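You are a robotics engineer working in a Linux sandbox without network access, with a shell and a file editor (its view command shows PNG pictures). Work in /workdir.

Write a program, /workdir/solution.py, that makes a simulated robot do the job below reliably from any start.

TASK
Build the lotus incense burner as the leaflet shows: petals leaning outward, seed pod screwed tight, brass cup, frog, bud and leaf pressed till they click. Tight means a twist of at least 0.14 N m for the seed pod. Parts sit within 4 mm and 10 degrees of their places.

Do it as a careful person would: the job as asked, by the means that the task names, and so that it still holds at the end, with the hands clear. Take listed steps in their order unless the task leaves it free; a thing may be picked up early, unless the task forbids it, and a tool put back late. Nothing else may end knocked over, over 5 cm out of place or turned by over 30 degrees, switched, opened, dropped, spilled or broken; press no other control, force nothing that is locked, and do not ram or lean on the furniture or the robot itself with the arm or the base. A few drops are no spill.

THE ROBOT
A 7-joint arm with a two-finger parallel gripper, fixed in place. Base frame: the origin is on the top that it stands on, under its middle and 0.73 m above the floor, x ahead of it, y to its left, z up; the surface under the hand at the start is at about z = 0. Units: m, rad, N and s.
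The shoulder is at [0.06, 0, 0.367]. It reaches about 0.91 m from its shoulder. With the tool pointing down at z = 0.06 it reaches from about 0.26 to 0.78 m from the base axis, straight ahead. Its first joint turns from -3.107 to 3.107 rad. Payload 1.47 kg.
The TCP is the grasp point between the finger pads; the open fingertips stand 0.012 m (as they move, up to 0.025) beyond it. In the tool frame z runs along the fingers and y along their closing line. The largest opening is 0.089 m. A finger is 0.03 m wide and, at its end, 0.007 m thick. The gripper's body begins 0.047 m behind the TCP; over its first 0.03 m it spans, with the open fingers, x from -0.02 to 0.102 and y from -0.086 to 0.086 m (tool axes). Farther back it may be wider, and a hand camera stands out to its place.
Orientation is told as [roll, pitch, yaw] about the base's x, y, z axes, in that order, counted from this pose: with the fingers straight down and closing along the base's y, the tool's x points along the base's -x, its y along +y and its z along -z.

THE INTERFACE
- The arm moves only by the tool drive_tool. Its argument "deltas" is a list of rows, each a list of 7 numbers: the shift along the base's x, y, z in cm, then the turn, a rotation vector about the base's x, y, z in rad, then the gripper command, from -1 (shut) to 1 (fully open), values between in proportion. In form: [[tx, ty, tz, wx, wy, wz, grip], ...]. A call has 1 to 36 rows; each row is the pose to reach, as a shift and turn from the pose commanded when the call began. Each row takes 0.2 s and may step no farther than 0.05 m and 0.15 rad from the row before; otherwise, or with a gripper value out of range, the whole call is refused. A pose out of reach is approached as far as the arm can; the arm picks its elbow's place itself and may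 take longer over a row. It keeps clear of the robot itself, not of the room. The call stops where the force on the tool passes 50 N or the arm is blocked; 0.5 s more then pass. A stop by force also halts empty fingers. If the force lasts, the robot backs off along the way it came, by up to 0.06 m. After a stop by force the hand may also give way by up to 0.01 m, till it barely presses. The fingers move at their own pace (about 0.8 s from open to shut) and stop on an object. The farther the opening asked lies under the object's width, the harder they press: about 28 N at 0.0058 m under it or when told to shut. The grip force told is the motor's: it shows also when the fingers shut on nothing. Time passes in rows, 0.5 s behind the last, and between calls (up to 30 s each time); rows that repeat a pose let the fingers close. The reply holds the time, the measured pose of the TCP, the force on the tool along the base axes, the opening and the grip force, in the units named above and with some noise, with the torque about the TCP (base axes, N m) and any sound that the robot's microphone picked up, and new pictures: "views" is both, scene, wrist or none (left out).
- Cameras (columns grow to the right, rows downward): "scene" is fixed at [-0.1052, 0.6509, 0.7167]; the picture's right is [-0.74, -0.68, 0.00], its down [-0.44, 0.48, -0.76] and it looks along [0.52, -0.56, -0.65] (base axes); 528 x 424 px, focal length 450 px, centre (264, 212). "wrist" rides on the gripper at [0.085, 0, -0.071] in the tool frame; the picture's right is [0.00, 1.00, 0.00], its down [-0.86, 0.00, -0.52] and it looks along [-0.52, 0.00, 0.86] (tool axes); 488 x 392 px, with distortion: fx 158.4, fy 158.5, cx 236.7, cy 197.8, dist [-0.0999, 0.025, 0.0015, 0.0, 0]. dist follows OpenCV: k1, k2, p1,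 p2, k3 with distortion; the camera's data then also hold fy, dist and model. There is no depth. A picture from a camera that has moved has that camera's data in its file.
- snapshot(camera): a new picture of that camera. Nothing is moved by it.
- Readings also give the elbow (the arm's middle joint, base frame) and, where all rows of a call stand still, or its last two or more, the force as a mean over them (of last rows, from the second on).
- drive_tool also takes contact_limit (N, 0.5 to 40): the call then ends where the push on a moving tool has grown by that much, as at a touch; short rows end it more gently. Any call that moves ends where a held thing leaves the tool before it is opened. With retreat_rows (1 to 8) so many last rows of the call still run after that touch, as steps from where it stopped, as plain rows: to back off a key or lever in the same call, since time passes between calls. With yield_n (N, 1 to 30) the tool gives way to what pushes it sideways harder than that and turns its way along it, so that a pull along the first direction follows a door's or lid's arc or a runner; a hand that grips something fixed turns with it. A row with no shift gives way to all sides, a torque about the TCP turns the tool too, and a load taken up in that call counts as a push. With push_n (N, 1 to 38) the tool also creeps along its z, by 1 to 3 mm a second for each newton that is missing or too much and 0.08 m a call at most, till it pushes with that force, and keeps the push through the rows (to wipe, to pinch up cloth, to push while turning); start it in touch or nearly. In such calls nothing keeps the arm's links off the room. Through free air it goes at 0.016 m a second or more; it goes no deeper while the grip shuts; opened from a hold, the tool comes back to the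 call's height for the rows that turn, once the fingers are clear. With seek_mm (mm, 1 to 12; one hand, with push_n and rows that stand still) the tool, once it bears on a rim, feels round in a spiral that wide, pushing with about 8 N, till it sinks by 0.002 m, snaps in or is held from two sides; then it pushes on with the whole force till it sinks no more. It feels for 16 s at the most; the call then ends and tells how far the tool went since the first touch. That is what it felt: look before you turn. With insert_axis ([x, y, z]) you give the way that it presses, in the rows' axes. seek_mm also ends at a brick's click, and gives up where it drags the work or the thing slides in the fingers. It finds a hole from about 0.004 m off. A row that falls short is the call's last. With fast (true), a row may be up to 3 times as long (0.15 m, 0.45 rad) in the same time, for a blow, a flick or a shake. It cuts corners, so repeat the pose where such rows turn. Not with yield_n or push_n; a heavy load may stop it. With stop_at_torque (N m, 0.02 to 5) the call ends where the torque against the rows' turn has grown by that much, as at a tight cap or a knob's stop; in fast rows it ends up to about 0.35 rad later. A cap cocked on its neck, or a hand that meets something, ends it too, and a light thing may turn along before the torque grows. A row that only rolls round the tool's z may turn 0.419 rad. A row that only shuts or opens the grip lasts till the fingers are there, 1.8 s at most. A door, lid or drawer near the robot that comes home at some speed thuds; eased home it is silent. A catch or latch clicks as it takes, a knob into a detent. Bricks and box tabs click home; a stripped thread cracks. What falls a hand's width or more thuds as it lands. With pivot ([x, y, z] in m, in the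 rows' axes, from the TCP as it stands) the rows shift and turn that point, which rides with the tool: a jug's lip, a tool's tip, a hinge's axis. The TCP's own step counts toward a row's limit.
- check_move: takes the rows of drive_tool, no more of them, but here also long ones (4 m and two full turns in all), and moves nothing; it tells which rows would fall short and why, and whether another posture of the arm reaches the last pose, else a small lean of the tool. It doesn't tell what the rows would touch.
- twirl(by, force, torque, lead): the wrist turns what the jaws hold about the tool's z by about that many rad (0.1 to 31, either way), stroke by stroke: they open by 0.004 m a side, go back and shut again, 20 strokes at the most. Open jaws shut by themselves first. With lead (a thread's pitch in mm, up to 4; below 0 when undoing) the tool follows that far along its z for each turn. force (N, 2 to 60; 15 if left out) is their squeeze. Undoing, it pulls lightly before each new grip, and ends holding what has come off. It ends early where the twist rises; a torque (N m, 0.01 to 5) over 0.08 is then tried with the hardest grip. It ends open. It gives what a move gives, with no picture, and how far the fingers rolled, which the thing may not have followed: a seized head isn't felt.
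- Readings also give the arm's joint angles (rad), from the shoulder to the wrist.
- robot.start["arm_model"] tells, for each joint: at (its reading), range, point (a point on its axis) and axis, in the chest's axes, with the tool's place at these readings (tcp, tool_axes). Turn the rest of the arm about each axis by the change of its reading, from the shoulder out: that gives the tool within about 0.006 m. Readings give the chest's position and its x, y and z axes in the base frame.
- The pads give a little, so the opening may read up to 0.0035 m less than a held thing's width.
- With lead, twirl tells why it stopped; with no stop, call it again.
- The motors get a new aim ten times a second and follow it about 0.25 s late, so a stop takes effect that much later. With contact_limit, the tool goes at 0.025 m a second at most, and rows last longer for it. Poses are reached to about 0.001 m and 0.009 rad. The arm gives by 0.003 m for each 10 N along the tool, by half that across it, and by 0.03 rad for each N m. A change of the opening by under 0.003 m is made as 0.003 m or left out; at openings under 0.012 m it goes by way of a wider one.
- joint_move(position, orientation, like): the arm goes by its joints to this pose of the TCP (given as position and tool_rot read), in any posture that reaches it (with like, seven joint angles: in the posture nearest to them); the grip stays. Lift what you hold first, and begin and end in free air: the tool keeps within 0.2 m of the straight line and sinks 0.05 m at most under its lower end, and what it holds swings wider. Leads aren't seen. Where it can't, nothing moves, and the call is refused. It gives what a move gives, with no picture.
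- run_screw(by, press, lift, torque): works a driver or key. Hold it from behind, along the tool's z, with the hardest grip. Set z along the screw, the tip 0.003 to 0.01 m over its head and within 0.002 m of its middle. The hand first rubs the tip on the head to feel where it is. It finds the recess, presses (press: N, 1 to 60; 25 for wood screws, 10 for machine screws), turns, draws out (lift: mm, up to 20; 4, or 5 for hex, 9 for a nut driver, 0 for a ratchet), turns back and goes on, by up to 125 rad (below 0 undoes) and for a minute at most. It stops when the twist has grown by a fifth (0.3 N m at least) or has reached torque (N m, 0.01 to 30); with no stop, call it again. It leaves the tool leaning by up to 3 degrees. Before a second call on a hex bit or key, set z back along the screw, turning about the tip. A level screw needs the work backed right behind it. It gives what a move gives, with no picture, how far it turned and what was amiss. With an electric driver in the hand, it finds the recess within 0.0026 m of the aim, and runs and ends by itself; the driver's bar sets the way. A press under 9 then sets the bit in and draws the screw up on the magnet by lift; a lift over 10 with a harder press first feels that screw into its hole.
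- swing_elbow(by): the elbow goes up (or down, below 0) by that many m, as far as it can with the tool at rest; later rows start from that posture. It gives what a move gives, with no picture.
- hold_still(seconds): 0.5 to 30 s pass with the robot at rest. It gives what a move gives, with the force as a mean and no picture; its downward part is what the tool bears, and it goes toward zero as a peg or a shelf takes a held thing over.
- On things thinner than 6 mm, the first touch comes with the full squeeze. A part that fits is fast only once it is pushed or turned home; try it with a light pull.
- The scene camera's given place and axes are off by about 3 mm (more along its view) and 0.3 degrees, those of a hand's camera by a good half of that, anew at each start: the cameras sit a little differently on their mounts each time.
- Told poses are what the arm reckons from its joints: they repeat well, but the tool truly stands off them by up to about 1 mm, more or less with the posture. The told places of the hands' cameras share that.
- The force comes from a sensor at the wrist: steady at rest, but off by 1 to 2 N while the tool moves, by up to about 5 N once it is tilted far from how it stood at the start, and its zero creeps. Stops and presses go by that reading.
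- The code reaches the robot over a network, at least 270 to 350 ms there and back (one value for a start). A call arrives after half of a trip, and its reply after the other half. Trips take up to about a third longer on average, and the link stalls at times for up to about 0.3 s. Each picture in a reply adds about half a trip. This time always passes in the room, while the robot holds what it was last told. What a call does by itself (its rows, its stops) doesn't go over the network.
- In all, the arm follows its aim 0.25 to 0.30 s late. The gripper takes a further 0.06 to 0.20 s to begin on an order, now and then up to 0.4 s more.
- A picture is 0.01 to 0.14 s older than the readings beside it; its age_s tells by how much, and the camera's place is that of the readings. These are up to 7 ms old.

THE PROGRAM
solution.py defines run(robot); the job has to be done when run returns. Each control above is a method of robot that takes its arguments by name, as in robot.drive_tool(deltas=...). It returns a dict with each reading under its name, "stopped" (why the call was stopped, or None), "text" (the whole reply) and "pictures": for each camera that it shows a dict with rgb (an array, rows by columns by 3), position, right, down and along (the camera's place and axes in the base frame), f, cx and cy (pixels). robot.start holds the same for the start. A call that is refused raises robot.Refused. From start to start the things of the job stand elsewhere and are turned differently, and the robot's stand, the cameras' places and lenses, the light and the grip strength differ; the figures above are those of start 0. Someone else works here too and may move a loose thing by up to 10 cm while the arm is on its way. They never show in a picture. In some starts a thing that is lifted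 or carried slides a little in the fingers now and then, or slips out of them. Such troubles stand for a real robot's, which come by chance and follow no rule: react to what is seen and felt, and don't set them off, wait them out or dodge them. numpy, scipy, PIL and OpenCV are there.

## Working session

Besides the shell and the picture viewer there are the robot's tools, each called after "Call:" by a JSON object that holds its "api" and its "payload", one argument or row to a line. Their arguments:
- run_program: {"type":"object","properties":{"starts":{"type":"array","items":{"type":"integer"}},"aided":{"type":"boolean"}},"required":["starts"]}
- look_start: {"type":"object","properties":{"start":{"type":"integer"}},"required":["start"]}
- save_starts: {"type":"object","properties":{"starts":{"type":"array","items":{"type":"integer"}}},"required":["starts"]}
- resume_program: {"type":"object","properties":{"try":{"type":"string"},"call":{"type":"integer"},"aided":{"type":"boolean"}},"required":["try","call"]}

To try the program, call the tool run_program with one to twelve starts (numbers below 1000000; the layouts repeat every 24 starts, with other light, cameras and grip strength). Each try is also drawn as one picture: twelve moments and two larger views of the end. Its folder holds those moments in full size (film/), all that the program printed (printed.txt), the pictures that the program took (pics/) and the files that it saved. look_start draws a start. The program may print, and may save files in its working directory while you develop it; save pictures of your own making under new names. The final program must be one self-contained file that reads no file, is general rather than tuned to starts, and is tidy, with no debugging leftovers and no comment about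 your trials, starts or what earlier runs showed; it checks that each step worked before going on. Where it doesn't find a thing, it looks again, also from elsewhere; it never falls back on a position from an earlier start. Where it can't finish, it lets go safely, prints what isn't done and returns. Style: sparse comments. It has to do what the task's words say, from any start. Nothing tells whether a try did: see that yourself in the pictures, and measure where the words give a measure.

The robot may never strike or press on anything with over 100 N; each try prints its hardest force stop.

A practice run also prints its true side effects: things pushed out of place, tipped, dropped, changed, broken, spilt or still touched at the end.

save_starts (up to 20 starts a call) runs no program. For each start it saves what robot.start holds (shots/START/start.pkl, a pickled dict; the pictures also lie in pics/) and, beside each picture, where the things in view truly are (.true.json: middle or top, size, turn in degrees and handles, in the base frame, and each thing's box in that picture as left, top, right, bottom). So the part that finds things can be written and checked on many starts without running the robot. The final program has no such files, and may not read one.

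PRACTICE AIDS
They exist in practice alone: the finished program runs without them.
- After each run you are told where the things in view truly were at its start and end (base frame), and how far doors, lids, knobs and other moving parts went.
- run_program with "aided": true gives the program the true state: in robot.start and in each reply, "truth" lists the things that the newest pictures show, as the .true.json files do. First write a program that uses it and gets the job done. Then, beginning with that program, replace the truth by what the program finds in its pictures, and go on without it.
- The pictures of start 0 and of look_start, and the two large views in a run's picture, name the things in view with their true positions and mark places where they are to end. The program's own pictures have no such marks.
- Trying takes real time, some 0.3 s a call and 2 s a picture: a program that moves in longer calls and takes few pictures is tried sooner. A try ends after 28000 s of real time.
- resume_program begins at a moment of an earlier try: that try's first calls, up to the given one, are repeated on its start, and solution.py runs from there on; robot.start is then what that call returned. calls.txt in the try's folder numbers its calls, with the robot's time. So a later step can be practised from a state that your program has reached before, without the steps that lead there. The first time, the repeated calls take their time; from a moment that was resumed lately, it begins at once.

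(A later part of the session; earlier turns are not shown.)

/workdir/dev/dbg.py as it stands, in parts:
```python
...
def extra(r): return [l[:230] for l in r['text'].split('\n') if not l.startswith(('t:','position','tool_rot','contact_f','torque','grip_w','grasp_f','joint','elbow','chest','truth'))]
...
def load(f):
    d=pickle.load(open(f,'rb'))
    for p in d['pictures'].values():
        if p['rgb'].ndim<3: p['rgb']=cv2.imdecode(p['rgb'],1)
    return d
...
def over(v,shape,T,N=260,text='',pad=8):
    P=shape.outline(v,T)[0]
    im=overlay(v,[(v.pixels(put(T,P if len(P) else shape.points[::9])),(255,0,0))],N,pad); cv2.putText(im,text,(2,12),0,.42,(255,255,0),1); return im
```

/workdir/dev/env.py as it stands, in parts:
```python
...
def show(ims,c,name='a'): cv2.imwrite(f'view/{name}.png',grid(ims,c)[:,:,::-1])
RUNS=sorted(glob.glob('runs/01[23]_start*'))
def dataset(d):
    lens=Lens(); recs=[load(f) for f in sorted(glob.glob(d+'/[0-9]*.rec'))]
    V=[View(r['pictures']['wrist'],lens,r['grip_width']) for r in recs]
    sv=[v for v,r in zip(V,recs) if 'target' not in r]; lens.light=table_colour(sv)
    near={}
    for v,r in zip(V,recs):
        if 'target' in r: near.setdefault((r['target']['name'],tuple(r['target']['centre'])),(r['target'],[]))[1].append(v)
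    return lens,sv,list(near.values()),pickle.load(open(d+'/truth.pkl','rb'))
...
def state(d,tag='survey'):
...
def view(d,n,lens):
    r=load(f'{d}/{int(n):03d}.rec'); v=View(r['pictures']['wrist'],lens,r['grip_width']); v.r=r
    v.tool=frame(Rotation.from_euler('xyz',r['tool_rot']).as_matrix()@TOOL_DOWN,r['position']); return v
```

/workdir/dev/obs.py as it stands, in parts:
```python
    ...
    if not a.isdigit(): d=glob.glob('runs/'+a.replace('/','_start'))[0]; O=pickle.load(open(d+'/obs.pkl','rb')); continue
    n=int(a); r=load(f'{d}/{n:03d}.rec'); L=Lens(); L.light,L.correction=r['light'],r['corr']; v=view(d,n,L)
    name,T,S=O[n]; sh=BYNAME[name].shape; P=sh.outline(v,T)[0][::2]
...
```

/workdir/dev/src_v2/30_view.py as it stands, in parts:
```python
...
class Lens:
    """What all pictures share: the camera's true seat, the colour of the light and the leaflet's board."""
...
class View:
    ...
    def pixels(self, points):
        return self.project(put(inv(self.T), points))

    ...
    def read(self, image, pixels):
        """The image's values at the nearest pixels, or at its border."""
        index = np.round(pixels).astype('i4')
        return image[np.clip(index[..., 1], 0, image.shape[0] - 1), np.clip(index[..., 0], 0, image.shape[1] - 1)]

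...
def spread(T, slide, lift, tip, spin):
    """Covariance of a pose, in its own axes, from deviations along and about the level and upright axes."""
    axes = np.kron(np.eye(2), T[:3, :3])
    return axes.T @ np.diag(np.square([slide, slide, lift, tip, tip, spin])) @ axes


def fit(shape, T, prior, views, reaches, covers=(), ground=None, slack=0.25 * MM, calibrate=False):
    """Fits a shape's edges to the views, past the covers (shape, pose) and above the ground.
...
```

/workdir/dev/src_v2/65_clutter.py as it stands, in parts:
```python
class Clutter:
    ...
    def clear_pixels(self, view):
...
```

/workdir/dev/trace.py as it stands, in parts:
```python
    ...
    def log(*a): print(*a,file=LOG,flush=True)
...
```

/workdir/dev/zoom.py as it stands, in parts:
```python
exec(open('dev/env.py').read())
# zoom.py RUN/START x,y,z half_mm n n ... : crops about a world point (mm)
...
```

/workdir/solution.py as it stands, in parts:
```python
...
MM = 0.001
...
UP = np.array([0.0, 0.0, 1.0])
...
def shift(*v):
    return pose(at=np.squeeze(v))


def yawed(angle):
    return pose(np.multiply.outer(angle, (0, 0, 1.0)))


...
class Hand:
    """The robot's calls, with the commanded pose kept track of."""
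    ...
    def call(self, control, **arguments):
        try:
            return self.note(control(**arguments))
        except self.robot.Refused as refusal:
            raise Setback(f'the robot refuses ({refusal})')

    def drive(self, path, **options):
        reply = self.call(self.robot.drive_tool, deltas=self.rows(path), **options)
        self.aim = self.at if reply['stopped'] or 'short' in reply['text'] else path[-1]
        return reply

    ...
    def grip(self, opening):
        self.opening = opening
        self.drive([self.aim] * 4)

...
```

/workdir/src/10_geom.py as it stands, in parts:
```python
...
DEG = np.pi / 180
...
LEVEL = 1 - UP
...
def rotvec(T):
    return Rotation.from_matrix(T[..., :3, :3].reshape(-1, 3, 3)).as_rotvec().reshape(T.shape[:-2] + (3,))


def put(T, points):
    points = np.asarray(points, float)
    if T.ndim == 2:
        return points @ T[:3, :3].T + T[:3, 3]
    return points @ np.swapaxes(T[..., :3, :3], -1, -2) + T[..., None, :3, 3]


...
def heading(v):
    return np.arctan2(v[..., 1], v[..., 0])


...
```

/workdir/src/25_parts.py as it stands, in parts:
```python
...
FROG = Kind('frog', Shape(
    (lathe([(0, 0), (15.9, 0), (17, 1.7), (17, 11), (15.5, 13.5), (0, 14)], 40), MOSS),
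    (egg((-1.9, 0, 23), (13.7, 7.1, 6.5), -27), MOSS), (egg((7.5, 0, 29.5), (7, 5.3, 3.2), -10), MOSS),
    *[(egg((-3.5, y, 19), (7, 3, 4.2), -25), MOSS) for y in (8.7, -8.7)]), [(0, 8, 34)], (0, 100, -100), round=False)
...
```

```bash
cd /workdir && cat > dev/e_screw.py <<'E'

def run(robot):
    hand = Hand(robot)
    hand.opening = hand.width
    def say(tag):
        r = hand.reply
        print(tag, r['t'], (np.array(r['position']) * 1000).round(1), round(r['tool_rot'][2], 3), 'F', r['contact_force'], 'T', r['torque'], r['grip_width'], round(r['joint angles'][6],2), extra(r))
    say('start')
    for _ in range(5):
        r = hand.call(robot.twirl, by=9, force=20, torque=0.05, lead=2)
        hand.aim, hand.opening = hand.at, hand.width
        say('twirl')
        if 'stopped' in r['text']:
            break
    hand.drive([hand.aim] * 3); say('open')
    hand.grip(0.02); say('grip')
    hand.drive([hand.aim] * 8, push_n=8); hand.aim = hand.at; say('push')
    for k in range(8):
        r = hand.drive([hand.aim @ yawed(0.02 * i) for i in (1, 2, 3, 4, 5, 5, 5)], push_n=8); hand.aim = hand.aim; say('turn')
        if abs(r['torque'][2]) > 0.2:
            break
    hand.drive([hand.aim] * 3); say('rest')
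    hand.grip(0.05); say('open')
E
cat src/[1-8]*.py dev/dbg.py dev/e_screw.py > solution.py; sed -n 60,66p runs/019_start30/calls.txt
```

```text
60 148.3 s joint_move
61 148.7 s check_move
62 150.5 s drive_tool
63 151.7 s drive_tool
64 155.0 s drive_tool
65 158.4 s drive_tool
66 197.9 s twirl
```

Call:
{"api": "resume_program", "payload": {
  "try": "019_start30",
  "call": 65
}}

```text
start 30: the program ran to its end; ended at 273 s after 15 calls; force stops 0; side effects: none; picture: runs/020_start30/film.png
truly, at the start (base frame, m): lotus leaf dish middle [0.294, -0.191, 0.028], turned -139.0 degrees; small pink petal middle [0.106, -0.265, 0.039], turned -45.0 degrees; small pink petal middle [-0.132, -0.22, 0.005], turned -62.0 degrees; small pink petal middle [0.281, -0.573, 0.005], turned -76.0 degrees; small pink petal middle [0.011, -0.525, 0.005], turned -168.0 degrees; small pink petal middle [0.17, -0.484, 0.005], turned 172.0 degrees; large white petal middle [0.521, 0.078, 0.037], turned -44.0 degrees; large white petal middle [0.235, 0.122, 0.006], turned -162.0 degrees; large white petal middle [0.418, -0.029, 0.037], turned -44.0 degrees; large white petal middle [0.397, 0.2, 0.006], turned 100.0 degrees; large white petal middle [0.498, -0.054, 0.037], turned -44.0 degrees; incense cone middle [-0.08, -0.315, 0.017], turned -174.0 degrees; seed pod middle [0.199, -0.371, 0.041], turned 45.0 degrees; brass incense cup middle [-0.092, -0.422, 0.01], turned -13.0 degrees; lotus bud middle [0.118, -0.45, 0.066], turned -135.0 degrees; lotus leaf middle [0.604, -0.092, 0.015], turned 173.0 degrees
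truly, at the end (base frame, m): lotus leaf dish middle [0.291, -0.186, 0.028], turned -144.0 degrees; small pink petal middle [0.106, -0.265, 0.039], turned -45.0 degrees; small pink petal middle [-0.132, -0.22, 0.005], turned -62.0 degrees; small pink petal middle [0.281, -0.573, 0.005], turned -76.0 degrees; small pink petal middle [0.011, -0.525, 0.005], turned -168.0 degrees; small pink petal middle [0.17, -0.484, 0.005], turned 172.0 degrees; large white petal middle [0.521, 0.078, 0.037], turned -44.0 degrees; large white petal middle [0.235, 0.122, 0.006], turned -162.0 degrees; large white petal middle [0.418, -0.029, 0.037], turned -44.0 degrees; large white petal middle [0.397, 0.2, 0.006], turned 100.0 degrees; large white petal middle [0.498, -0.054, 0.037], turned -44.0 degrees; incense cone middle [-0.08, -0.315, 0.017], turned -174.0 degrees; seed pod middle [0.291, -0.186, 0.063], turned -105.0 degrees; brass incense cup middle [-0.092, -0.422, 0.01], turned -13.0 degrees; lotus bud middle [0.118, -0.45, 0.066], turned -136.0 degrees; burner frog middle [0.53, -0.11, 0.036], turned -134.0 degrees
start 158.4 [ 291.6 -190.3   93.4] 0.527 F [0.2, 0.0, 0.3] T [0.01, 0.02, 0.0] 0.0456 1.95 []
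twirl 203.3 [ 293.1 -189.6   91.9] 0.943 F [0.0, 0.0, 0.0] T [0.01, 0.0, 0.0] 0.0544 1.46 ['mean force: [-0.07, 0.05, 0.14]', 'fingers rolled: 9.006', 'strokes: 4']
twirl 243.5 [ 288.6 -187.8   90.4] 1.26 F [-0.2, 0.0, 0.0] T [0.01, -0.04, 0.0] 0.0544 1.02 ['mean force: [-0.41, 0.05, 0.12]', 'fingers rolled: 5.288', 'strokes: 5', 'stopped: the twist at the wrist rose to the torque asked for']
open 245.0 [ 288.6 -187.8   90.4] 1.26 F [-0.1, -0.2, 0.1] T [0.04, -0.03, 0.0] 0.0544 1.02 ['mean force: [-0.24, -0.03, 0.16]']
grip 247.1 [ 288.6 -187.8   90.4] 1.26 F [-0.5, 0.3, 1.1] T [0.02, -0.04, 0.0] 0.0367 1.02 ['mean force: [-0.41, 0.13, 0.81]']
push 249.6 [ 288.4 -187.7   90.4] 1.258 F [3.2, -1.6, -0.2] T [0.11, 0.29, 0.01] 0.0367 1.01 ['mean force: [-2.09, 1.7, 7.63]']
turn 251.8 [ 287.8 -187.7   89.9] 1.154 F [-4.5, 5.6, 15.2] T [0.22, 0.18, 0.02] 0.0367 1.1 ['mean force: [-3.68, 4.59, 10.69]']
turn 254.2 [ 287.6 -187.4   89.9] 1.059 F [-3.6, 1.5, 2.8] T [0.24, 0.02, -0.01] 0.0367 1.2 ['mean force: [-2.99, 1.37, 2.29]']
turn 256.4 [ 287.8 -186.8   89.8] 0.958 F [-0.2, -0.7, -10.9] T [0.23, 0.17, 0.02] 0.0367 1.3 ['mean force: [-3.12, 1.63, -0.35]']
turn 258.7 [ 288.6 -187.9   89.2] 0.857 F [-7.6, 6.1, 16.7] T [0.37, 0.13, 0.01] 0.0367 1.35 ['mean force: [-9.23, 7.05, 22.16]']
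turn 261.0 [ 287.9 -187.4   89.1] 0.758 F [-5.3, 3.4, 6.7] T [0.2, 0.13, 0.01] 0.0367 1.45 ['mean force: [-3.66, 1.76, 3.1]']
turn 263.3 [ 287.6 -187.2   89.1] 0.661 F [-5.6, 4.5, 10.3] T [0.25, 0.23, 0.05] 0.0367 1.53 ['mean force: [-4.92, 4.07, 7.1]']
turn 265.6 [ 287.9 -187.5   89.1] 0.557 F [-2.9, 3.6, 1.7] T [0.24, 0.15, 0.04] 0.0367 1.62 ['mean force: [-2.86, 3.03, 1.75]']
turn 267.9 [ 287.8 -187.2   89. ] 0.457 F [-3.0, 2.9, 0.6] T [0.26, -0.04, 0.0] 0.0367 1.71 ['mean force: [-6.31, 6.1, 13.04]']
rest 269.4 [ 287.8 -187.2   89. ] 0.457 F [-3.2, 3.4, 2.3] T [0.21, 0.1, 0.03] 0.0367 1.72 ['mean force: [-2.93, 3.46, 0.87]']
open 272.5 [ 287.8 -187.2   89. ] 0.457 F [-0.2, -0.3, 0.1] T [0.04, -0.03, -0.01] 0.0496 1.72 ['mean force: [-0.8, 0.44, 0.35]']
```

```bash
cd /workdir && cat > dev/e_screw.py <<'E'

def run(robot):
    hand = Hand(robot)
    hand.opening = hand.width
    def say(tag):
        r = hand.reply
        print(tag, r['t'], (np.array(r['position']) * 1000).round(1), round(r['tool_rot'][2], 3), 'F', r['contact_force'], 'T', r['torque'], r['grip_width'], round(r['joint angles'][6],2), [x for x in extra(r) if 'mean' not in x])
    say('start')
    hand.grip(0.02); say('grip')
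    for k in range(10):
        r = hand.drive([hand.aim @ yawed(0.015 * i) for i in (1, 2, 2, 2)]); say('turn')
        if abs(r['torque'][2]) > 0.24:
            break
    hand.drive([hand.aim] * 3); say('rest')
    hand.grip(0.05); say('open')
    hand.grip(0.02); say('grip')
    r = hand.drive([hand.aim @ yawed(0.01 * i) for i in range(1, 30)], stop_at_torque=0.18); say('turn')
    hand.drive([hand.aim] * 3); say('rest')
    hand.grip(0.05); say('open')
E
cat src/[1-8]*.py dev/dbg.py dev/e_screw.py > solution.py
```

```text
(no output)
```

Call:
{"api": "resume_program", "payload": {
  "try": "019_start30",
  "call": 68
}}

```text
start 30: the program ran to its end; ended at 271 s after 9 calls; force stops 0; side effects: none; picture: runs/021_start30/film.png
truly, at the start (base frame, m): lotus leaf dish middle [0.294, -0.191, 0.028], turned -139.0 degrees; small pink petal middle [0.106, -0.265, 0.039], turned -45.0 degrees; small pink petal middle [-0.132, -0.22, 0.005], turned -62.0 degrees; small pink petal middle [0.281, -0.573, 0.005], turned -76.0 degrees; small pink petal middle [0.011, -0.525, 0.005], turned -168.0 degrees; small pink petal middle [0.17, -0.484, 0.005], turned 172.0 degrees; large white petal middle [0.521, 0.078, 0.037], turned -44.0 degrees; large white petal middle [0.235, 0.122, 0.006], turned -162.0 degrees; large white petal middle [0.418, -0.029, 0.037], turned -44.0 degrees; large white petal middle [0.397, 0.2, 0.006], turned 100.0 degrees; large white petal middle [0.498, -0.054, 0.037], turned -44.0 degrees; incense cone middle [-0.08, -0.315, 0.017], turned -174.0 degrees; seed pod middle [0.199, -0.371, 0.041], turned 45.0 degrees; brass incense cup middle [-0.092, -0.422, 0.01], turned -13.0 degrees; lotus bud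 middle [0.118, -0.45, 0.066], turned -135.0 degrees; lotus leaf middle [0.604, -0.092, 0.015], turned 173.0 degrees
truly, at the end (base frame, m): lotus leaf dish middle [0.282, -0.174, 0.028], turned -174.0 degrees; small pink petal middle [0.106, -0.265, 0.039], turned -45.0 degrees; small pink petal middle [-0.132, -0.22, 0.005], turned -62.0 degrees; small pink petal middle [0.281, -0.573, 0.005], turned -76.0 degrees; small pink petal middle [0.011, -0.525, 0.005], turned -168.0 degrees; small pink petal middle [0.17, -0.484, 0.005], turned 172.0 degrees; large white petal middle [0.521, 0.078, 0.037], turned -44.0 degrees; large white petal middle [0.235, 0.122, 0.006], turned -162.0 degrees; large white petal middle [0.418, -0.029, 0.037], turned -44.0 degrees; large white petal middle [0.498, -0.054, 0.037], turned -44.0 degrees; incense cone middle [-0.08, -0.315, 0.017], turned -174.0 degrees; seed pod middle [0.282, -0.174, 0.062], turned 43.0 degrees; brass incense cup middle [-0.092, -0.422, 0.01], turned -13.0 degrees; lotus bud middle [0.118, -0.45, 0.066], turned -136.0 degrees; leaflet middle [0.489, -0.361, 0.133], turned -134.0 degrees; petal rack middle [0.104, -0.359, 0.01], turned -135.0 degrees
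start 254.4 [ 285.6 -170.4   91.4] 0.993 F [-0.2, 0.1, -0.1] T [0.0, -0.03, 0.0] 0.0544 1.41 ['fingers rolled: 1.047', 'strokes: 2', 'stopped: the twist at the wrist rose to the torque asked for']
grip 256.5 [ 284.7 -170.    91.2] 0.993 F [-2.1, 1.7, 1.1] T [0.06, 0.03, -0.01] 0.0363 1.41 []
turn 258.2 [ 284.9 -170.1   91.2] 0.967 F [-2.6, 1.7, 0.0] T [-0.02, 0.05, 0.03] 0.0363 1.43 []
turn 259.9 [ 284.9 -170.1   91.2] 0.942 F [-3.5, 0.7, 3.2] T [0.13, 0.25, 0.3] 0.0363 1.45 []
rest 261.4 [ 285.  -170.1   91.2] 0.941 F [-3.0, 0.4, 0.2] T [0.16, 0.18, 0.44] 0.0363 1.46 []
open 263.9 [ 284.9 -170.1   91.1] 0.941 F [0.2, 0.1, 0.0] T [-0.02, 0.03, 0.0] 0.0496 1.45 []
grip 266.1 [ 284.9 -170.1   91.2] 0.943 F [0.2, 0.5, 0.1] T [-0.01, 0.0, -0.02] 0.0363 1.45 []
turn 267.4 [ 285.  -170.1   91.2] 0.941 F [-0.1, 0.4, 0.5] T [0.0, -0.06, 0.01] 0.0363 1.45 ['stopped in row 3: the torque grew by the amount asked; the commanded pose is now the measured one']
rest 268.9 [ 285.  -170.1   91.2] 0.941 F [-0.2, 0.0, 0.9] T [0.0, -0.02, 0.0] 0.0363 1.45 []
open 271.0 [ 285.  -170.1   91.1] 0.941 F [-0.1, 0.0, 0.0] T [0.0, -0.02, -0.01] 0.0496 1.45 []
```

```bash
cd /workdir && cat > dev/e_screw.py <<'E'

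def run(robot):
    hand = Hand(robot)
    hand.opening = hand.width
    def say(tag):
        r = hand.reply
        print(tag, r['t'], round(r['tool_rot'][2], 3), 'F', r['contact_force'], 'T', r['torque'][2], [x for x in extra(r) if 'mean' not in x])
    hand.grip(0.02); say('grip')
    for k in range(16):
        r = hand.drive([hand.aim @ yawed(0.01 if k < 12 else 0.05)] * 3); say('turn')
    hand.grip(0.05); say('open')
E
cat src/[1-8]*.py dev/dbg.py dev/e_screw.py > solution.py
```

```text
(no output)
```

Call:
{"api": "resume_program", "payload": {
  "try": "019_start30",
  "call": 68
}}

```text
start 30: the program ran to its end; ended at 283 s after 18 calls; force stops 0; side effects: none; picture: runs/022_start30/film.png
truly, at the start (base frame, m): lotus leaf dish middle [0.294, -0.191, 0.028], turned -139.0 degrees; small pink petal middle [0.106, -0.265, 0.039], turned -45.0 degrees; small pink petal middle [-0.132, -0.22, 0.005], turned -62.0 degrees; small pink petal middle [0.281, -0.573, 0.005], turned -76.0 degrees; small pink petal middle [0.011, -0.525, 0.005], turned -168.0 degrees; small pink petal middle [0.17, -0.484, 0.005], turned 172.0 degrees; large white petal middle [0.521, 0.078, 0.037], turned -44.0 degrees; large white petal middle [0.235, 0.122, 0.006], turned -162.0 degrees; large white petal middle [0.418, -0.029, 0.037], turned -44.0 degrees; large white petal middle [0.397, 0.2, 0.006], turned 100.0 degrees; large white petal middle [0.498, -0.054, 0.037], turned -44.0 degrees; incense cone middle [-0.08, -0.315, 0.017], turned -174.0 degrees; seed pod middle [0.199, -0.371, 0.041], turned 45.0 degrees; brass incense cup middle [-0.092, -0.422, 0.01], turned -13.0 degrees; lotus bud middle [0.118, -0.45, 0.066], turned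 -135.0 degrees; lotus leaf middle [0.604, -0.092, 0.015], turned 173.0 degrees
truly, at the end (base frame, m): lotus leaf dish middle [0.281, -0.174, 0.028], turned 171.0 degrees; small pink petal middle [0.106, -0.265, 0.039], turned -45.0 degrees; small pink petal middle [-0.132, -0.22, 0.005], turned -62.0 degrees; small pink petal middle [0.281, -0.573, 0.005], turned -76.0 degrees; small pink petal middle [0.011, -0.525, 0.005], turned -168.0 degrees; small pink petal middle [0.17, -0.484, 0.005], turned 172.0 degrees; large white petal middle [0.521, 0.078, 0.037], turned -44.0 degrees; large white petal middle [0.235, 0.122, 0.006], turned -162.0 degrees; large white petal middle [0.418, -0.029, 0.037], turned -44.0 degrees; large white petal middle [0.498, -0.054, 0.037], turned -44.0 degrees; incense cone middle [-0.08, -0.315, 0.017], turned -174.0 degrees; seed pod middle [0.281, -0.174, 0.062], turned 28.0 degrees; brass incense cup middle [-0.092, -0.422, 0.01], turned -13.0 degrees; lotus bud middle [0.118, -0.45, 0.066], turned -136.0 degrees; leaflet middle [0.489, -0.361, 0.133], turned -134.0 degrees; petal rack middle [0.104, -0.359, 0.01], turned -135.0 degrees
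grip 256.5 0.993 F [-2.1, 1.7, 1.1] T -0.01 []
turn 258.0 0.986 F [-6.7, 3.6, 11.0] T 0.09 []
turn 259.5 0.982 F [-5.1, 3.0, 8.1] T 0.11 []
turn 261.0 0.967 F [-6.6, 2.2, 7.8] T 0.16 []
turn 262.5 0.96 F [-4.0, 1.8, 1.0] T 0.0 []
turn 264.0 0.951 F [-6.8, 2.3, 7.8] T 0.11 []
turn 265.7 0.936 F [-2.0, 0.6, -0.1] T 0.2 []
turn 267.2 0.93 F [-4.0, 4.2, 2.5] T 0.11 []
turn 268.6 0.918 F [-1.2, 0.6, 0.2] T 0.3 []
turn 270.1 0.91 F [-3.7, 1.4, -0.2] T 0.31 []
turn 271.9 0.894 F [-5.1, 2.2, 1.5] T -0.07 []
turn 273.4 0.887 F [-2.3, 1.5, -0.1] T 0.14 []
turn 274.9 0.878 F [0.3, -0.9, -4.9] T 0.03 []
turn 276.4 0.828 F [-0.8, 0.3, -1.7] T 0.06 []
turn 277.9 0.775 F [0.3, -1.0, -1.8] T 0.08 []
turn 279.4 0.728 F [-1.8, 0.9, -0.7] T 0.09 []
turn 280.9 0.674 F [0.9, -1.2, -4.0] T 0.06 []
open 282.9 0.674 F [0.0, 0.2, 0.2] T 0.0 []
```

```bash
cd /workdir && cat > dev/e_screw.py <<'E'

def run(robot):
    hand = Hand(robot)
    hand.opening = hand.width
    def say(tag):
        r = hand.reply
        print(tag, r['t'], round(r['position'][2]*1000,1), round(r['tool_rot'][2], 3), 'F', r['contact_force'], 'T', r['torque'], [x for x in extra(r)])
    hand.grip(0.02); say('grip')
    hand.drive([shift(-3 * MM * UP) @ hand.aim] * 4); say('down')
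    for k in range(3):
        hand.drive([hand.aim] * 3); say('rest')
    for k in range(14):
        r = hand.drive([hand.aim @ yawed(0.01 if k < 10 else 0.03)] * 4); say('turn')
    hand.grip(0.05); say('open')
E
cat src/[1-8]*.py dev/dbg.py dev/e_screw.py > solution.py
```

```text
(no output)
```

Call:
{"api": "resume_program", "payload": {
  "try": "019_start30",
  "call": 68
}}

```text
start 30: the program ran to its end; ended at 289 s after 20 calls; force stops 0; side effects: none; picture: runs/023_start30/film.png
truly, at the start (base frame, m): lotus leaf dish middle [0.294, -0.191, 0.028], turned -139.0 degrees; small pink petal middle [0.106, -0.265, 0.039], turned -45.0 degrees; small pink petal middle [-0.132, -0.22, 0.005], turned -62.0 degrees; small pink petal middle [0.281, -0.573, 0.005], turned -76.0 degrees; small pink petal middle [0.011, -0.525, 0.005], turned -168.0 degrees; small pink petal middle [0.17, -0.484, 0.005], turned 172.0 degrees; large white petal middle [0.521, 0.078, 0.037], turned -44.0 degrees; large white petal middle [0.235, 0.122, 0.006], turned -162.0 degrees; large white petal middle [0.418, -0.029, 0.037], turned -44.0 degrees; large white petal middle [0.397, 0.2, 0.006], turned 100.0 degrees; large white petal middle [0.498, -0.054, 0.037], turned -44.0 degrees; incense cone middle [-0.08, -0.315, 0.017], turned -174.0 degrees; seed pod middle [0.199, -0.371, 0.041], turned 45.0 degrees; brass incense cup middle [-0.092, -0.422, 0.01], turned -13.0 degrees; lotus bud middle [0.118, -0.45, 0.066], turned -135.0 degrees; lotus leaf middle [0.604, -0.092, 0.015], turned 173.0 degrees
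truly, at the end (base frame, m): lotus leaf dish middle [0.282, -0.175, 0.028], turned -178.0 degrees; small pink petal middle [0.106, -0.265, 0.039], turned -45.0 degrees; small pink petal middle [-0.132, -0.22, 0.005], turned -62.0 degrees; small pink petal middle [0.281, -0.573, 0.005], turned -76.0 degrees; small pink petal middle [0.011, -0.525, 0.005], turned -168.0 degrees; small pink petal middle [0.17, -0.484, 0.005], turned 172.0 degrees; large white petal middle [0.521, 0.078, 0.037], turned -44.0 degrees; large white petal middle [0.235, 0.122, 0.006], turned -162.0 degrees; large white petal middle [0.418, -0.029, 0.037], turned -44.0 degrees; large white petal middle [0.498, -0.054, 0.037], turned -44.0 degrees; incense cone middle [-0.08, -0.315, 0.017], turned -174.0 degrees; seed pod middle [0.282, -0.175, 0.062], turned 38.0 degrees; brass incense cup middle [-0.092, -0.422, 0.01], turned -13.0 degrees; lotus bud middle [0.118, -0.45, 0.066], turned -136.0 degrees; leaflet middle [0.489, -0.361, 0.133], turned -134.0 degrees; petal rack middle [0.104, -0.359, 0.01], turned -135.0 degrees
grip 256.5 91.2 0.993 F [-2.1, 1.7, 1.1] T [0.06, 0.03, -0.01] ['mean force: [-1.57, 1.13, 0.92]']
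down 258.2 91.0 0.993 F [-11.8, 8.8, 32.9] T [0.08, 0.29, -0.02] ['mean force: [-11.67, 8.55, 32.5]']
rest 259.7 90.9 0.993 F [-12.2, 8.8, 33.6] T [0.05, 0.34, 0.01] ['mean force: [-11.84, 8.81, 33.23]']
rest 261.2 90.9 0.993 F [-11.7, 8.8, 33.3] T [0.08, 0.29, -0.06] ['mean force: [-11.7, 8.77, 32.85]']
rest 262.7 90.8 0.991 F [-12.0, 8.5, 33.6] T [0.09, 0.29, -0.05] ['mean force: [-11.43, 8.59, 32.03]']
turn 264.4 90.7 0.984 F [-11.3, 7.6, 28.8] T [0.07, 0.18, 0.01] ['mean force: [-9.86, 6.94, 25.67]']
turn 266.1 90.5 0.977 F [-10.5, 7.1, 28.2] T [0.06, 0.37, 0.15] ['mean force: [-9.82, 7.01, 25.65]']
turn 267.8 90.3 0.967 F [-10.7, 7.7, 26.5] T [0.05, 0.1, -0.05] ['mean force: [-9.77, 6.55, 24.73]']
turn 269.4 90.2 0.956 F [-11.3, 7.1, 29.5] T [0.07, 0.29, 0.17] ['mean force: [-10.39, 7.02, 26.11]']
turn 271.1 90.1 0.949 F [-8.2, 5.6, 21.1] T [0.04, 0.35, 0.14] ['mean force: [-9.67, 6.37, 23.89]']
turn 272.8 90.0 0.941 F [-8.6, 6.2, 21.8] T [0.12, 0.32, 0.14] ['mean force: [-10.22, 6.73, 26.08]']
turn 274.5 90.0 0.937 F [-7.6, 3.8, 15.9] T [0.01, 0.14, 0.39] ['mean force: [-8.03, 3.71, 16.26]']
turn 276.2 90.0 0.934 F [-7.2, 2.5, 14.4] T [0.14, 0.12, 0.52] ['mean force: [-6.44, 2.09, 11.49]']
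turn 277.9 90.1 0.927 F [-6.6, 2.3, 13.5] T [0.1, 0.15, 0.6] ['mean force: [-6.09, 2.11, 10.92]']
turn 279.6 90.0 0.913 F [-6.6, 1.8, 11.9] T [-0.04, 0.09, 0.58] ['mean force: [-6.67, 2.09, 11.04]']
turn 281.3 89.9 0.887 F [-3.3, 0.5, 4.5] T [-0.04, -0.08, 0.6] ['mean force: [-3.95, 1.21, 7.36]']
turn 283.1 89.7 0.85 F [-0.1, -0.5, 2.9] T [0.07, -0.02, 0.68] ['mean force: [-1.4, 0.38, 4.45]']
turn 284.9 89.7 0.822 F [-0.5, 2.7, 8.4] T [0.08, -0.08, 0.49] ['mean force: [0.19, 1.28, 4.87]']
turn 286.6 89.6 0.794 F [-1.5, 1.3, 6.5] T [-0.01, -0.07, 0.78] ['mean force: [-1.21, 1.21, 6.83]']
open 289.1 89.6 0.794 F [0.0, 0.2, -0.3] T [-0.03, -0.01, 0.0] ['mean force: [0.23, 0.17, -0.06]']
```

```bash
cd /workdir && export OMP_NUM_THREADS=1; python - <<'E'
import pickle,glob,numpy as np
for d in sorted(glob.glob('runs/01[789]_start*')):
    o=[]
    for t in ('survey','end'):
        try: T=pickle.load(open(f'{d}/{t}.state','rb'))['dish']
        except Exception as e: 
            f=sorted(glob.glob(d+'/[0-9]*.state'))
            if not f: continue
            T=pickle.load(open(f[-1],'rb'))['dish']
        o.append(((T[:2,3]*1000).round(1),round(np.degrees(np.arctan2(T[1,0],T[0,0])),1)))
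    print(d,o,[l.strip()[:24] for l in open(d+'/log.txt') if 'rolled' in l],[l.strip()[-32:] for l in open(d+'/log.txt') if 'down #' in l][:1])
E
grep twirl -B1 runs/019_start3[134]/calls.txt
```

```text
runs/017_start30 [(array([ 292.7, -190.5]), np.float64(-48.8)), (array([ 292.7, -190.5]), np.float64(-48.8))] [] []
runs/017_start31 [(array([286.2, 197.6]), np.float64(0.4)), (array([283.4, 196.6]), np.float64(-5.7))] ["['mean force: [0.42, -0.", "['mean force: [-0.08, 0."] []
runs/018_start30 [(array([ 292.6, -190.5]), np.float64(-48.7)), (array([ 289.4, -188.5]), np.float64(-50.1))] ['fingers rolled: 9.006', 'fingers rolled: 9.006', 'fingers rolled: 0.524 st'] []
runs/018_start31 [(array([286.1, 197.5]), np.float64(0.4)), (array([283., 195.]), np.float64(0.2))] ['fingers rolled: 9.006', 'fingers rolled: 9.006', 'fingers rolled: 0.524 st'] []
runs/018_start33 [(array([267.5,  40.4]), np.float64(-3.4)), (array([264.5,  38.9]), np.float64(-4.6))] ['fingers rolled: 9.006', 'fingers rolled: 9.006', 'fingers rolled: 0.524 st'] []
runs/019_start30 [(array([ 292.6, -190.6]), np.float64(-48.7)), (array([ 280.7, -174.7]), np.float64(-83.7))] ['fingers rolled: 9.006', 'fingers rolled: 9.006', 'fingers rolled: 1.047 st'] ['rt -1.0,1.2,4.7 r 0.3,1.4,-156.6']
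runs/019_start31 [(array([286.1, 197.5]), np.float64(0.4)), (array([286.1, 197. ]), np.float64(0.6))] ['fingers rolled: 9.006', 'fingers rolled: 9.006', 'fingers rolled: 0.524 st'] [' -0.1,-0.6,5.1 r -0.9,-1.4,-97.8']
runs/019_start33 [(array([267.9,  40.4]), np.float64(-3.4)), (array([266.7,  39.3]), np.float64(-3.9))] ['fingers rolled: 9.006', 'fingers rolled: 9.006', 'fingers rolled: 0.524 st'] [' -0.2,0.7,4.5 r -0.2,-0.9,-103.4']
runs/019_start34 [(array([339.8, 182.4]), np.float64(4.4)), (array([338.7, 180.1]), np.float64(4.5))] ['fingers rolled: 9.006', 'fingers rolled: 9.006', 'fingers rolled: 0.524 st'] ['t -0.3,-0.3,5.1 r -0.5,0.5,-20.2']
runs/019_start31/calls.txt-64 153.3 s drive_tool
runs/019_start31/calls.txt:65 184.5 s twirl
runs/019_start31/calls.txt:66 224.2 s twirl
runs/019_start31/calls.txt:67 238.2 s twirl
--
runs/019_start33/calls.txt-65 160.1 s drive_tool
runs/019_start33/calls.txt:66 191.2 s twirl
runs/019_start33/calls.txt:67 232.7 s twirl
runs/019_start33/calls.txt:68 246.6 s twirl
--
runs/019_start34/calls.txt-63 145.5 s drive_tool
runs/019_start34/calls.txt:64 177.0 s twirl
runs/019_start34/calls.txt:65 216.5 s twirl
runs/019_start34/calls.txt:66 230.3 s twirl
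```

```bash
cd /workdir && export OMP_NUM_THREADS=1
cat > /tmp/a.py <<'E'
exec(open('dev/env.py').read())
ims=[]
for d,ns in (('runs/019_start31',(4,5,6,7,8,9)),('runs/019_start34',(4,5,6,7,8,9))):
  W,K=state(d)
  for n in ns:
    v=view(d,n,W.lens); 
    if put(inv(shift(W.dish.T[:3,3])@yawed(heading(W.wall[:3,0]))),v.T[:3,3])[1]<0.1: continue
    im=np.clip(v.rgb*(140/W.lens.light),0,255).astype('u1'); c=K.clear_pixels(v)
    im2=im.copy(); im2[c]=im2[c]*.5+(0,100,0)
    ims+= [im[:310],im2[:310]]
show(ims[:12],4)
E
python /tmp/a.py
```

```text
(no output)
```

View /workdir/view/a.png

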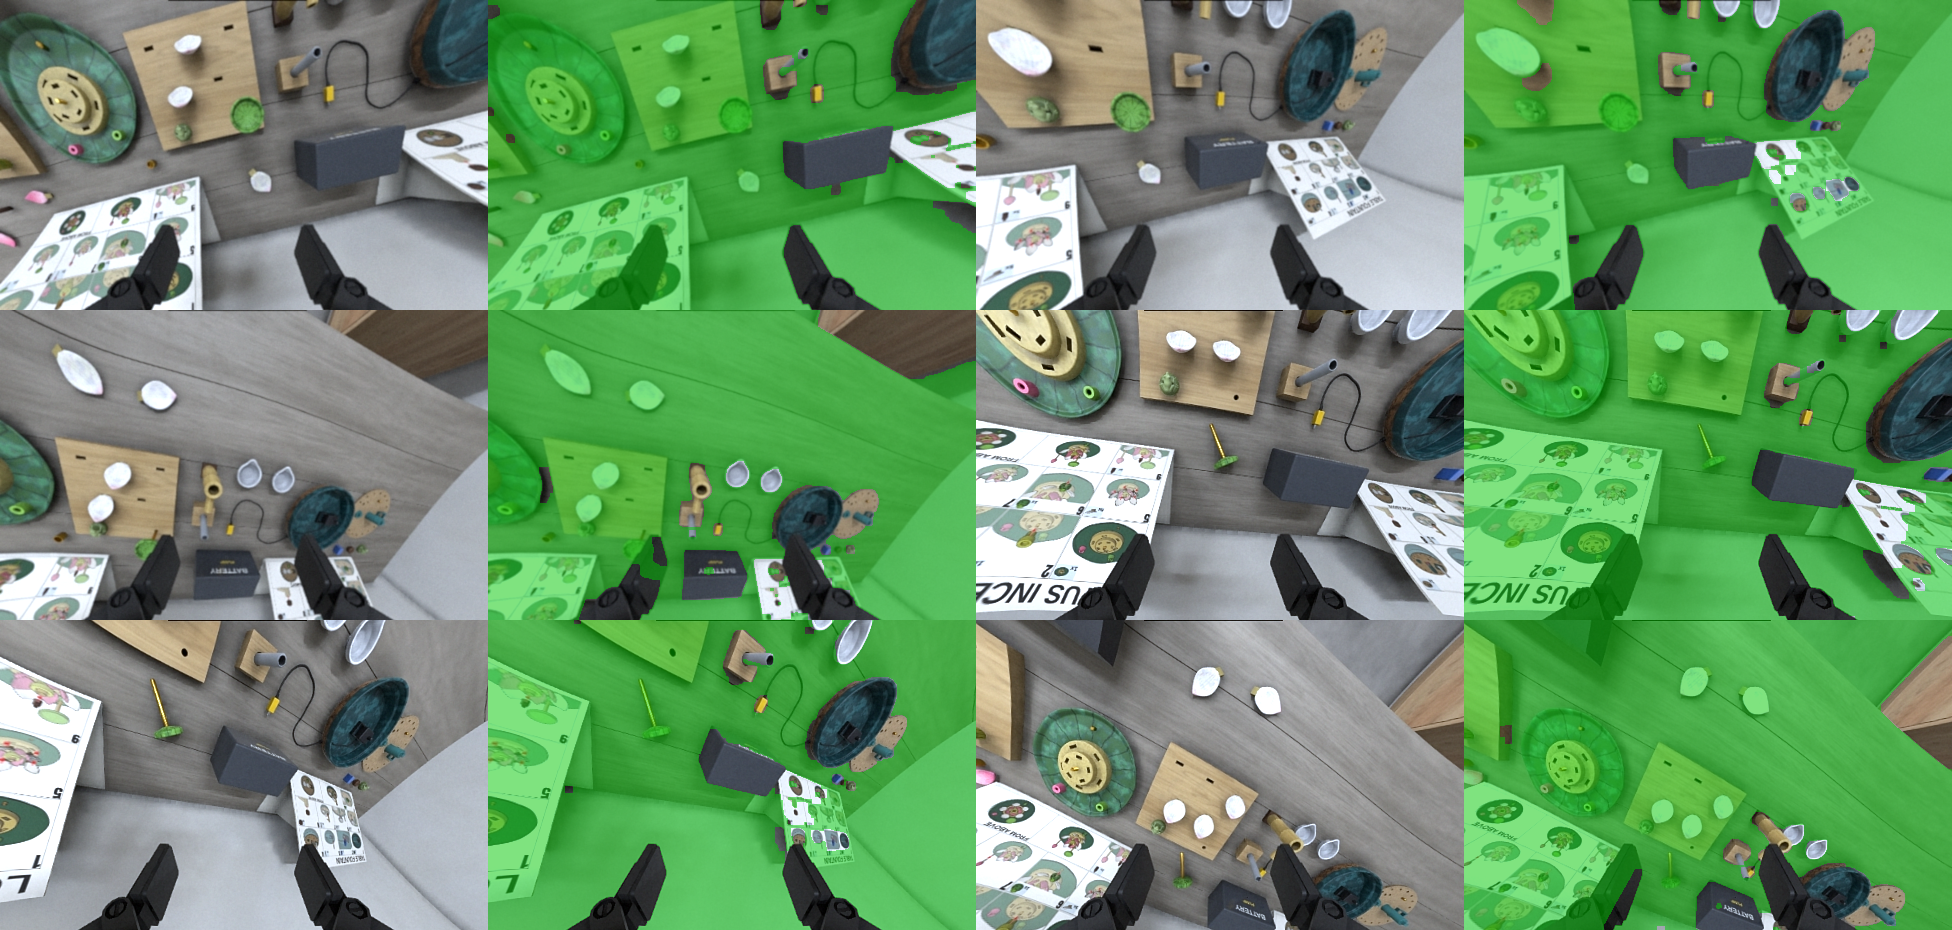

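```bash
cd /workdir && export OMP_NUM_THREADS=1; cat > /tmp/a.py <<'E'
exec(open('dev/env.py').read())
out=[]
for s in (30,31,33,34):
    d=f'runs/019_start{s}'
    L=open(d+'/log.txt').read().split('\n')
    import re
    for i,l in enumerate(L):
        m=re.match(r'#(\d+) c\d+ t\d+ frog (\S+)',l)
        if m and s!=33:
            n=int(m[1]); P=np.array(m[2].split(','),float)*MM+(0,0,.018); print(s,l,L[i+1][:70])
            for k in range(n-2,n+4): out.append((d,k,P))
ims=[];N=190
for d,n,P in out[:40]:
    r=load(f'{d}/{n:03d}.rec'); Ln=Lens(); Ln.light,Ln.correction=r['light'],r['corr']; v=view(d,n,Ln)
    if n==out[0][1]: pass
    c=v.pixels(P); h=.026*v.focal[0]/norm(P-v.T[:3,3]); k=N/2/h; M=np.array([[k,0,N/2-k*c[0]],[0,k,N/2-k*c[1]]])
    im=cv2.warpAffine(np.clip(v.rgb*(150/Ln.light),0,255).astype('u1'),M,(N,N),flags=cv2.INTER_CUBIC); cv2.putText(im,f'{d[-2:]} {n}',(2,12),0,.45,(255,255,0),1); ims.append(im)
show([im for i,im in enumerate(ims) if i%6 in (0,1,3,4)],8)
E
python /tmp/a.py; ls runs/006_start10 | grep frog
```

```text
30 #73 c163 t445 frog 529,-110,20 t0 y148 m0.81 v2   plan 1.1 dish 271,-87,11 t0 y96 lean 15 15 pad 8,-0,22  in 1s
30 #85 c189 t502 frog 272,-87,11 t3 y93 m0.79 v2   down #86 lean 10 part 0.3,-1.3,1.0 r 0.1,-3.5,-5.0
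31 #48 c116 t336 frog 394,393,20 t1 y179 m0.80 v2   plan 0.8 dish 198,196,11 t0 y-179 lean 15 15 pad 8,0,22  in 1s
31 #61 c144 t398 frog 198,196,12 t3 y173 m0.78 v2   plan 1.3 dish 198,196,10 t0 y-179 lean 17 15 pad 8,-0,22  in 1s
31 #66 c159 t431 frog 198,196,12 t5 y171 m0.77 v2   plan 2.2 dish 198,196,10 t0 y-179 lean 20 15 pad -8,0,22  out 1s
31 #85 c200 t518 frog 197,196,11 t12 y173 m0.74 v2   plan 6.6 spot 431,-198,1 t0 y120 lean 12 0 pad 0,0,22  out 6s
31 #97 c232 t586 frog 431,-199,0 t1 y132 m0.77 v2   plan 0.0 dish 198,196,11 t0 y-179 lean 16 15 pad -8,0,22  out 1s
31 #114 c277 t685 frog 431,-197,1 t2 y132 m0.77 v2   plan -0.4 dish 198,196,10 t0 y-179 lean 17 15 pad 8,0,22  in 0s
31 #126 c304 t744 frog 198,196,12 t3 y174 m0.79 v2   down #127 lean 0 part 0.1,-0.5,2.5 r 0.2,-4.1,-5.3
34 #47 c116 t328 frog 383,390,20 t1 y-174 m0.84 v2   plan 1.0 dish 251,175,11 t0 y-176 lean 8 8 pad 0,-0,22  in 1s
34 #59 c142 t382 frog 251,174,12 t2 y176 m0.78 v2   plan 1.5 dish 251,175,11 t0 y-176 lean 17 15 pad 8,-0,22  in 1s
34 #71 c167 t435 frog 251,174,12 t1 y180 m0.81 v2   down #72 lean 0 part 0.2,-0.5,1.7 r -2.2,-2.9,-4.3
frog_48.pkl
frog_49.pkl
frog_50.pkl
frog_51.pkl
frog_52.pkl
frog_53.pkl
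```

View /workdir/view/a.png

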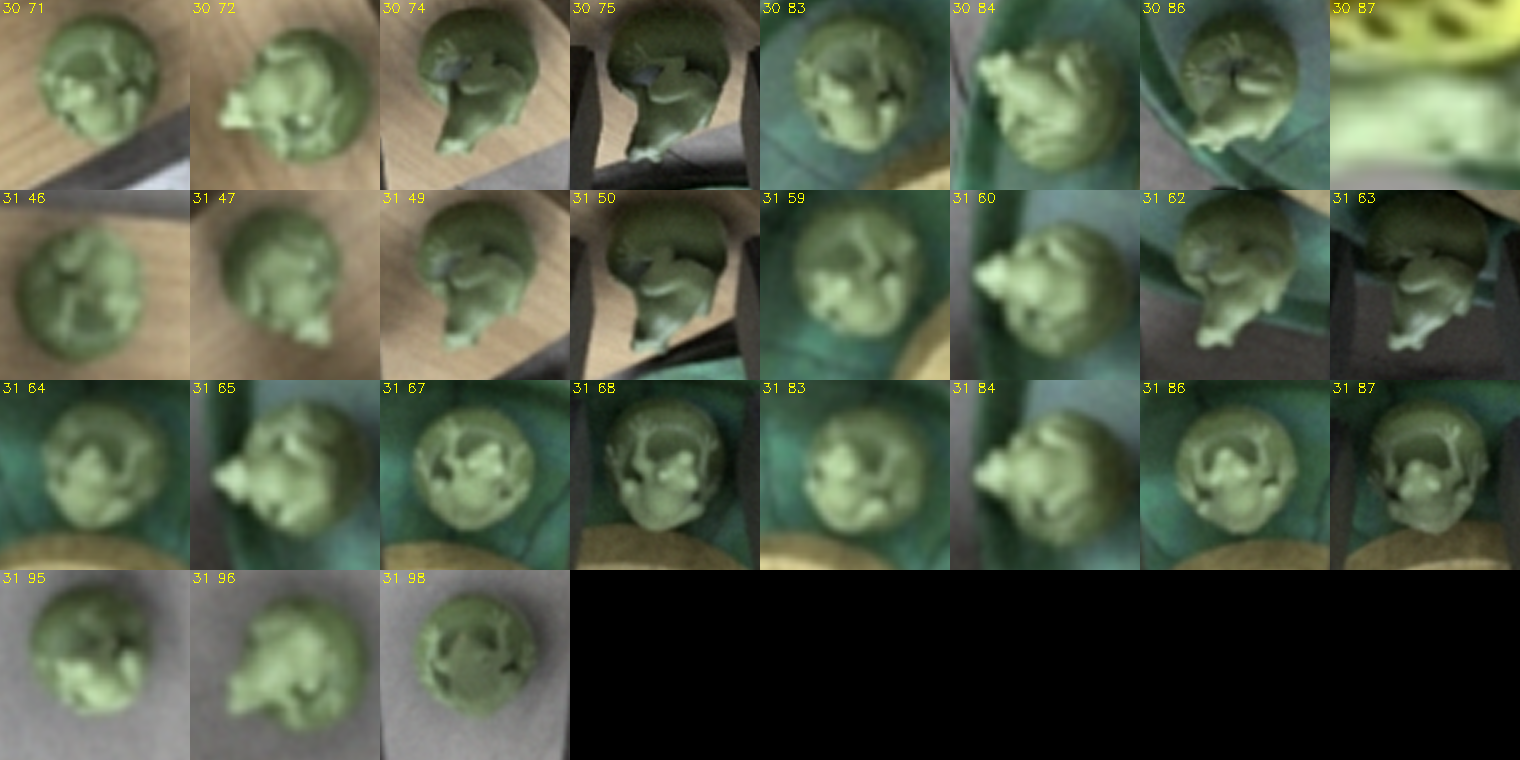

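```bash
cd /workdir && export OMP_NUM_THREADS=1; cat > dev/frogdata.py <<'E'
exec(open('dev/env.py').read())
# (views, true pose) groups of the frog
G=[]
for d in RUNS:
    try: lens,sv,near,truth=dataset(d)
    except Exception as e: continue
    w=pickle.load(open(d+'/world.pkl','rb')); lens.correction=w[4]
    for t,vs in near:
        if 'frog' in t['name']: G.append((vs,shift(np.array(t['centre'])*LEVEL+(0,0,.02))@yawed((t['yaw']-90)*DEG),d[-2:]))
for s,ns,at,yaw in ((30,(71,72,73,74,75),(530,-110),-134),(31,(46,47,48,49,50),(394,393),-91),(34,(45,46,47,48,49),(383,390),-86)):
    d=f'runs/019_start{s}'; W,K=state(d)
    G.append(([view(d,n,W.lens) for n in ns],shift(at[0]*MM,at[1]*MM,.02)@yawed((yaw-90)*DEG),str(s)))
E
cat > /tmp/a.py <<'E'
exec(open('dev/frogdata.py').read())
ims=[]
for vs,T,tag in G:
    T1,_,s=fit(FROG.shape,T,spread(T,2*MM,1*MM,.003,.002),vs,(3,2,1.5))
    T2,_,s2=fit(FROG.shape,T1,spread(T,2*MM,1*MM,.02,.2),vs,(3,2,1.5))
    print(tag,len(vs),round(s,2),(inv(T)@T1)[:3,3]*1000,rotvec(inv(T)@T2)/DEG,[round(norm(v.T[:3,3]-T[:3,3])*1000) for v in vs])
    for v in (vs[-2:] if len(vs)>3 else vs[:2]): ims.append(over(v,FROG.shape,T1,190,tag,5))
show(ims[-24:],8)
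E
python /tmp/a.py; grep -h frog shots/{7,10}/pics/*true.json | head -3; python - <<'E'
import pickle
for s in (31,34,10):
    try: print([t for t in pickle.load(open(f'/workdir/runs/013_start{s}/truth.pkl','rb')) if 'frog' in t['name']])
    except Exception as e: print(e)
r=pickle.load(open('/workdir/runs/006_start10/frog_48.pkl','rb')); print(r.keys(), [t for t in r.get('truth',[]) if 'frog' in t['name']])
E
```

```text
24 2 0.8 [ 0.08 -0.64  1.09] [ 0.63 -0.03 -5.08] [256, 257]
25 2 0.75 [ 0.29 -0.42 -0.05] [ 0.04 -0.26 -6.32] [257, 257]
26 2 0.82 [-0.77  0.18  0.15] [-0.15 -0.3   7.18] [276, 276]
28 2 0.7 [ 1.46 -0.53  0.51] [-0.48 -0.05 10.08] [271, 270]
31 2 0.67 [ 0.51 -0.33  0.52] [-0.35 -0.09  3.31] [274, 274]
33 2 0.72 [ 1.12 -0.68 -0.42] [ 0.17 -0.35 -7.25] [275, 275]
35 2 0.79 [-0.27 -0.3   0.26] [ 0.09 -0.36 -5.06] [272, 273]
37 2 0.56 [ 0.2  -0.09  0.77] [ 0.24 -0.48 -4.14] [271, 272]
41 2 0.81 [0.4  0.61 0.3 ] [ 0.19 -0.45 -2.67] [273, 274]
43 2 0.69 [ 0.06 -0.11  0.33] [ 0.13 -0.37 -6.59] [274, 274]
47 2 0.69 [-0.29  0.09 -0.23] [ 0.12 -0.13 -6.81] [271, 271]
30 5 0.61 [-0.03  0.84 -0.15] [-0.62 -0.57  0.81] [252, 251, 193, 158, 125]
31 5 0.56 [ 0.28  0.69 -0.24] [-0.41 -0.1   1.2 ] [253, 252, 195, 159, 126]
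34 5 0.69 [-0.11  0.43  0.37] [0.21 0.06 2.71] [251, 252, 200, 163, 130]
[{'name': 'burner frog', 'centre': [0.394, 0.392, 0.036], 'size': [0.034, 0.034, 0.033], 'yaw': -91.0, 'tilt': 0, 'foot_top_z': [0.02, 0.053]}]
[Errno 2] No such file or directory: '/workdir/runs/013_start34/truth.pkl'
[Errno 2] No such file or directory: '/workdir/runs/013_start10/truth.pkl'
dict_keys(['stopped', 'text', 't', 'position', 'tool_rot', 'contact_force', 'torque', 'grip_width', 'grasp_force', 'joint angles', 'elbow', "joints allow a turn about the tool's z of", 'chest position', 'chest axes', 'stops so far', 'truth', 'pictures']) []
```

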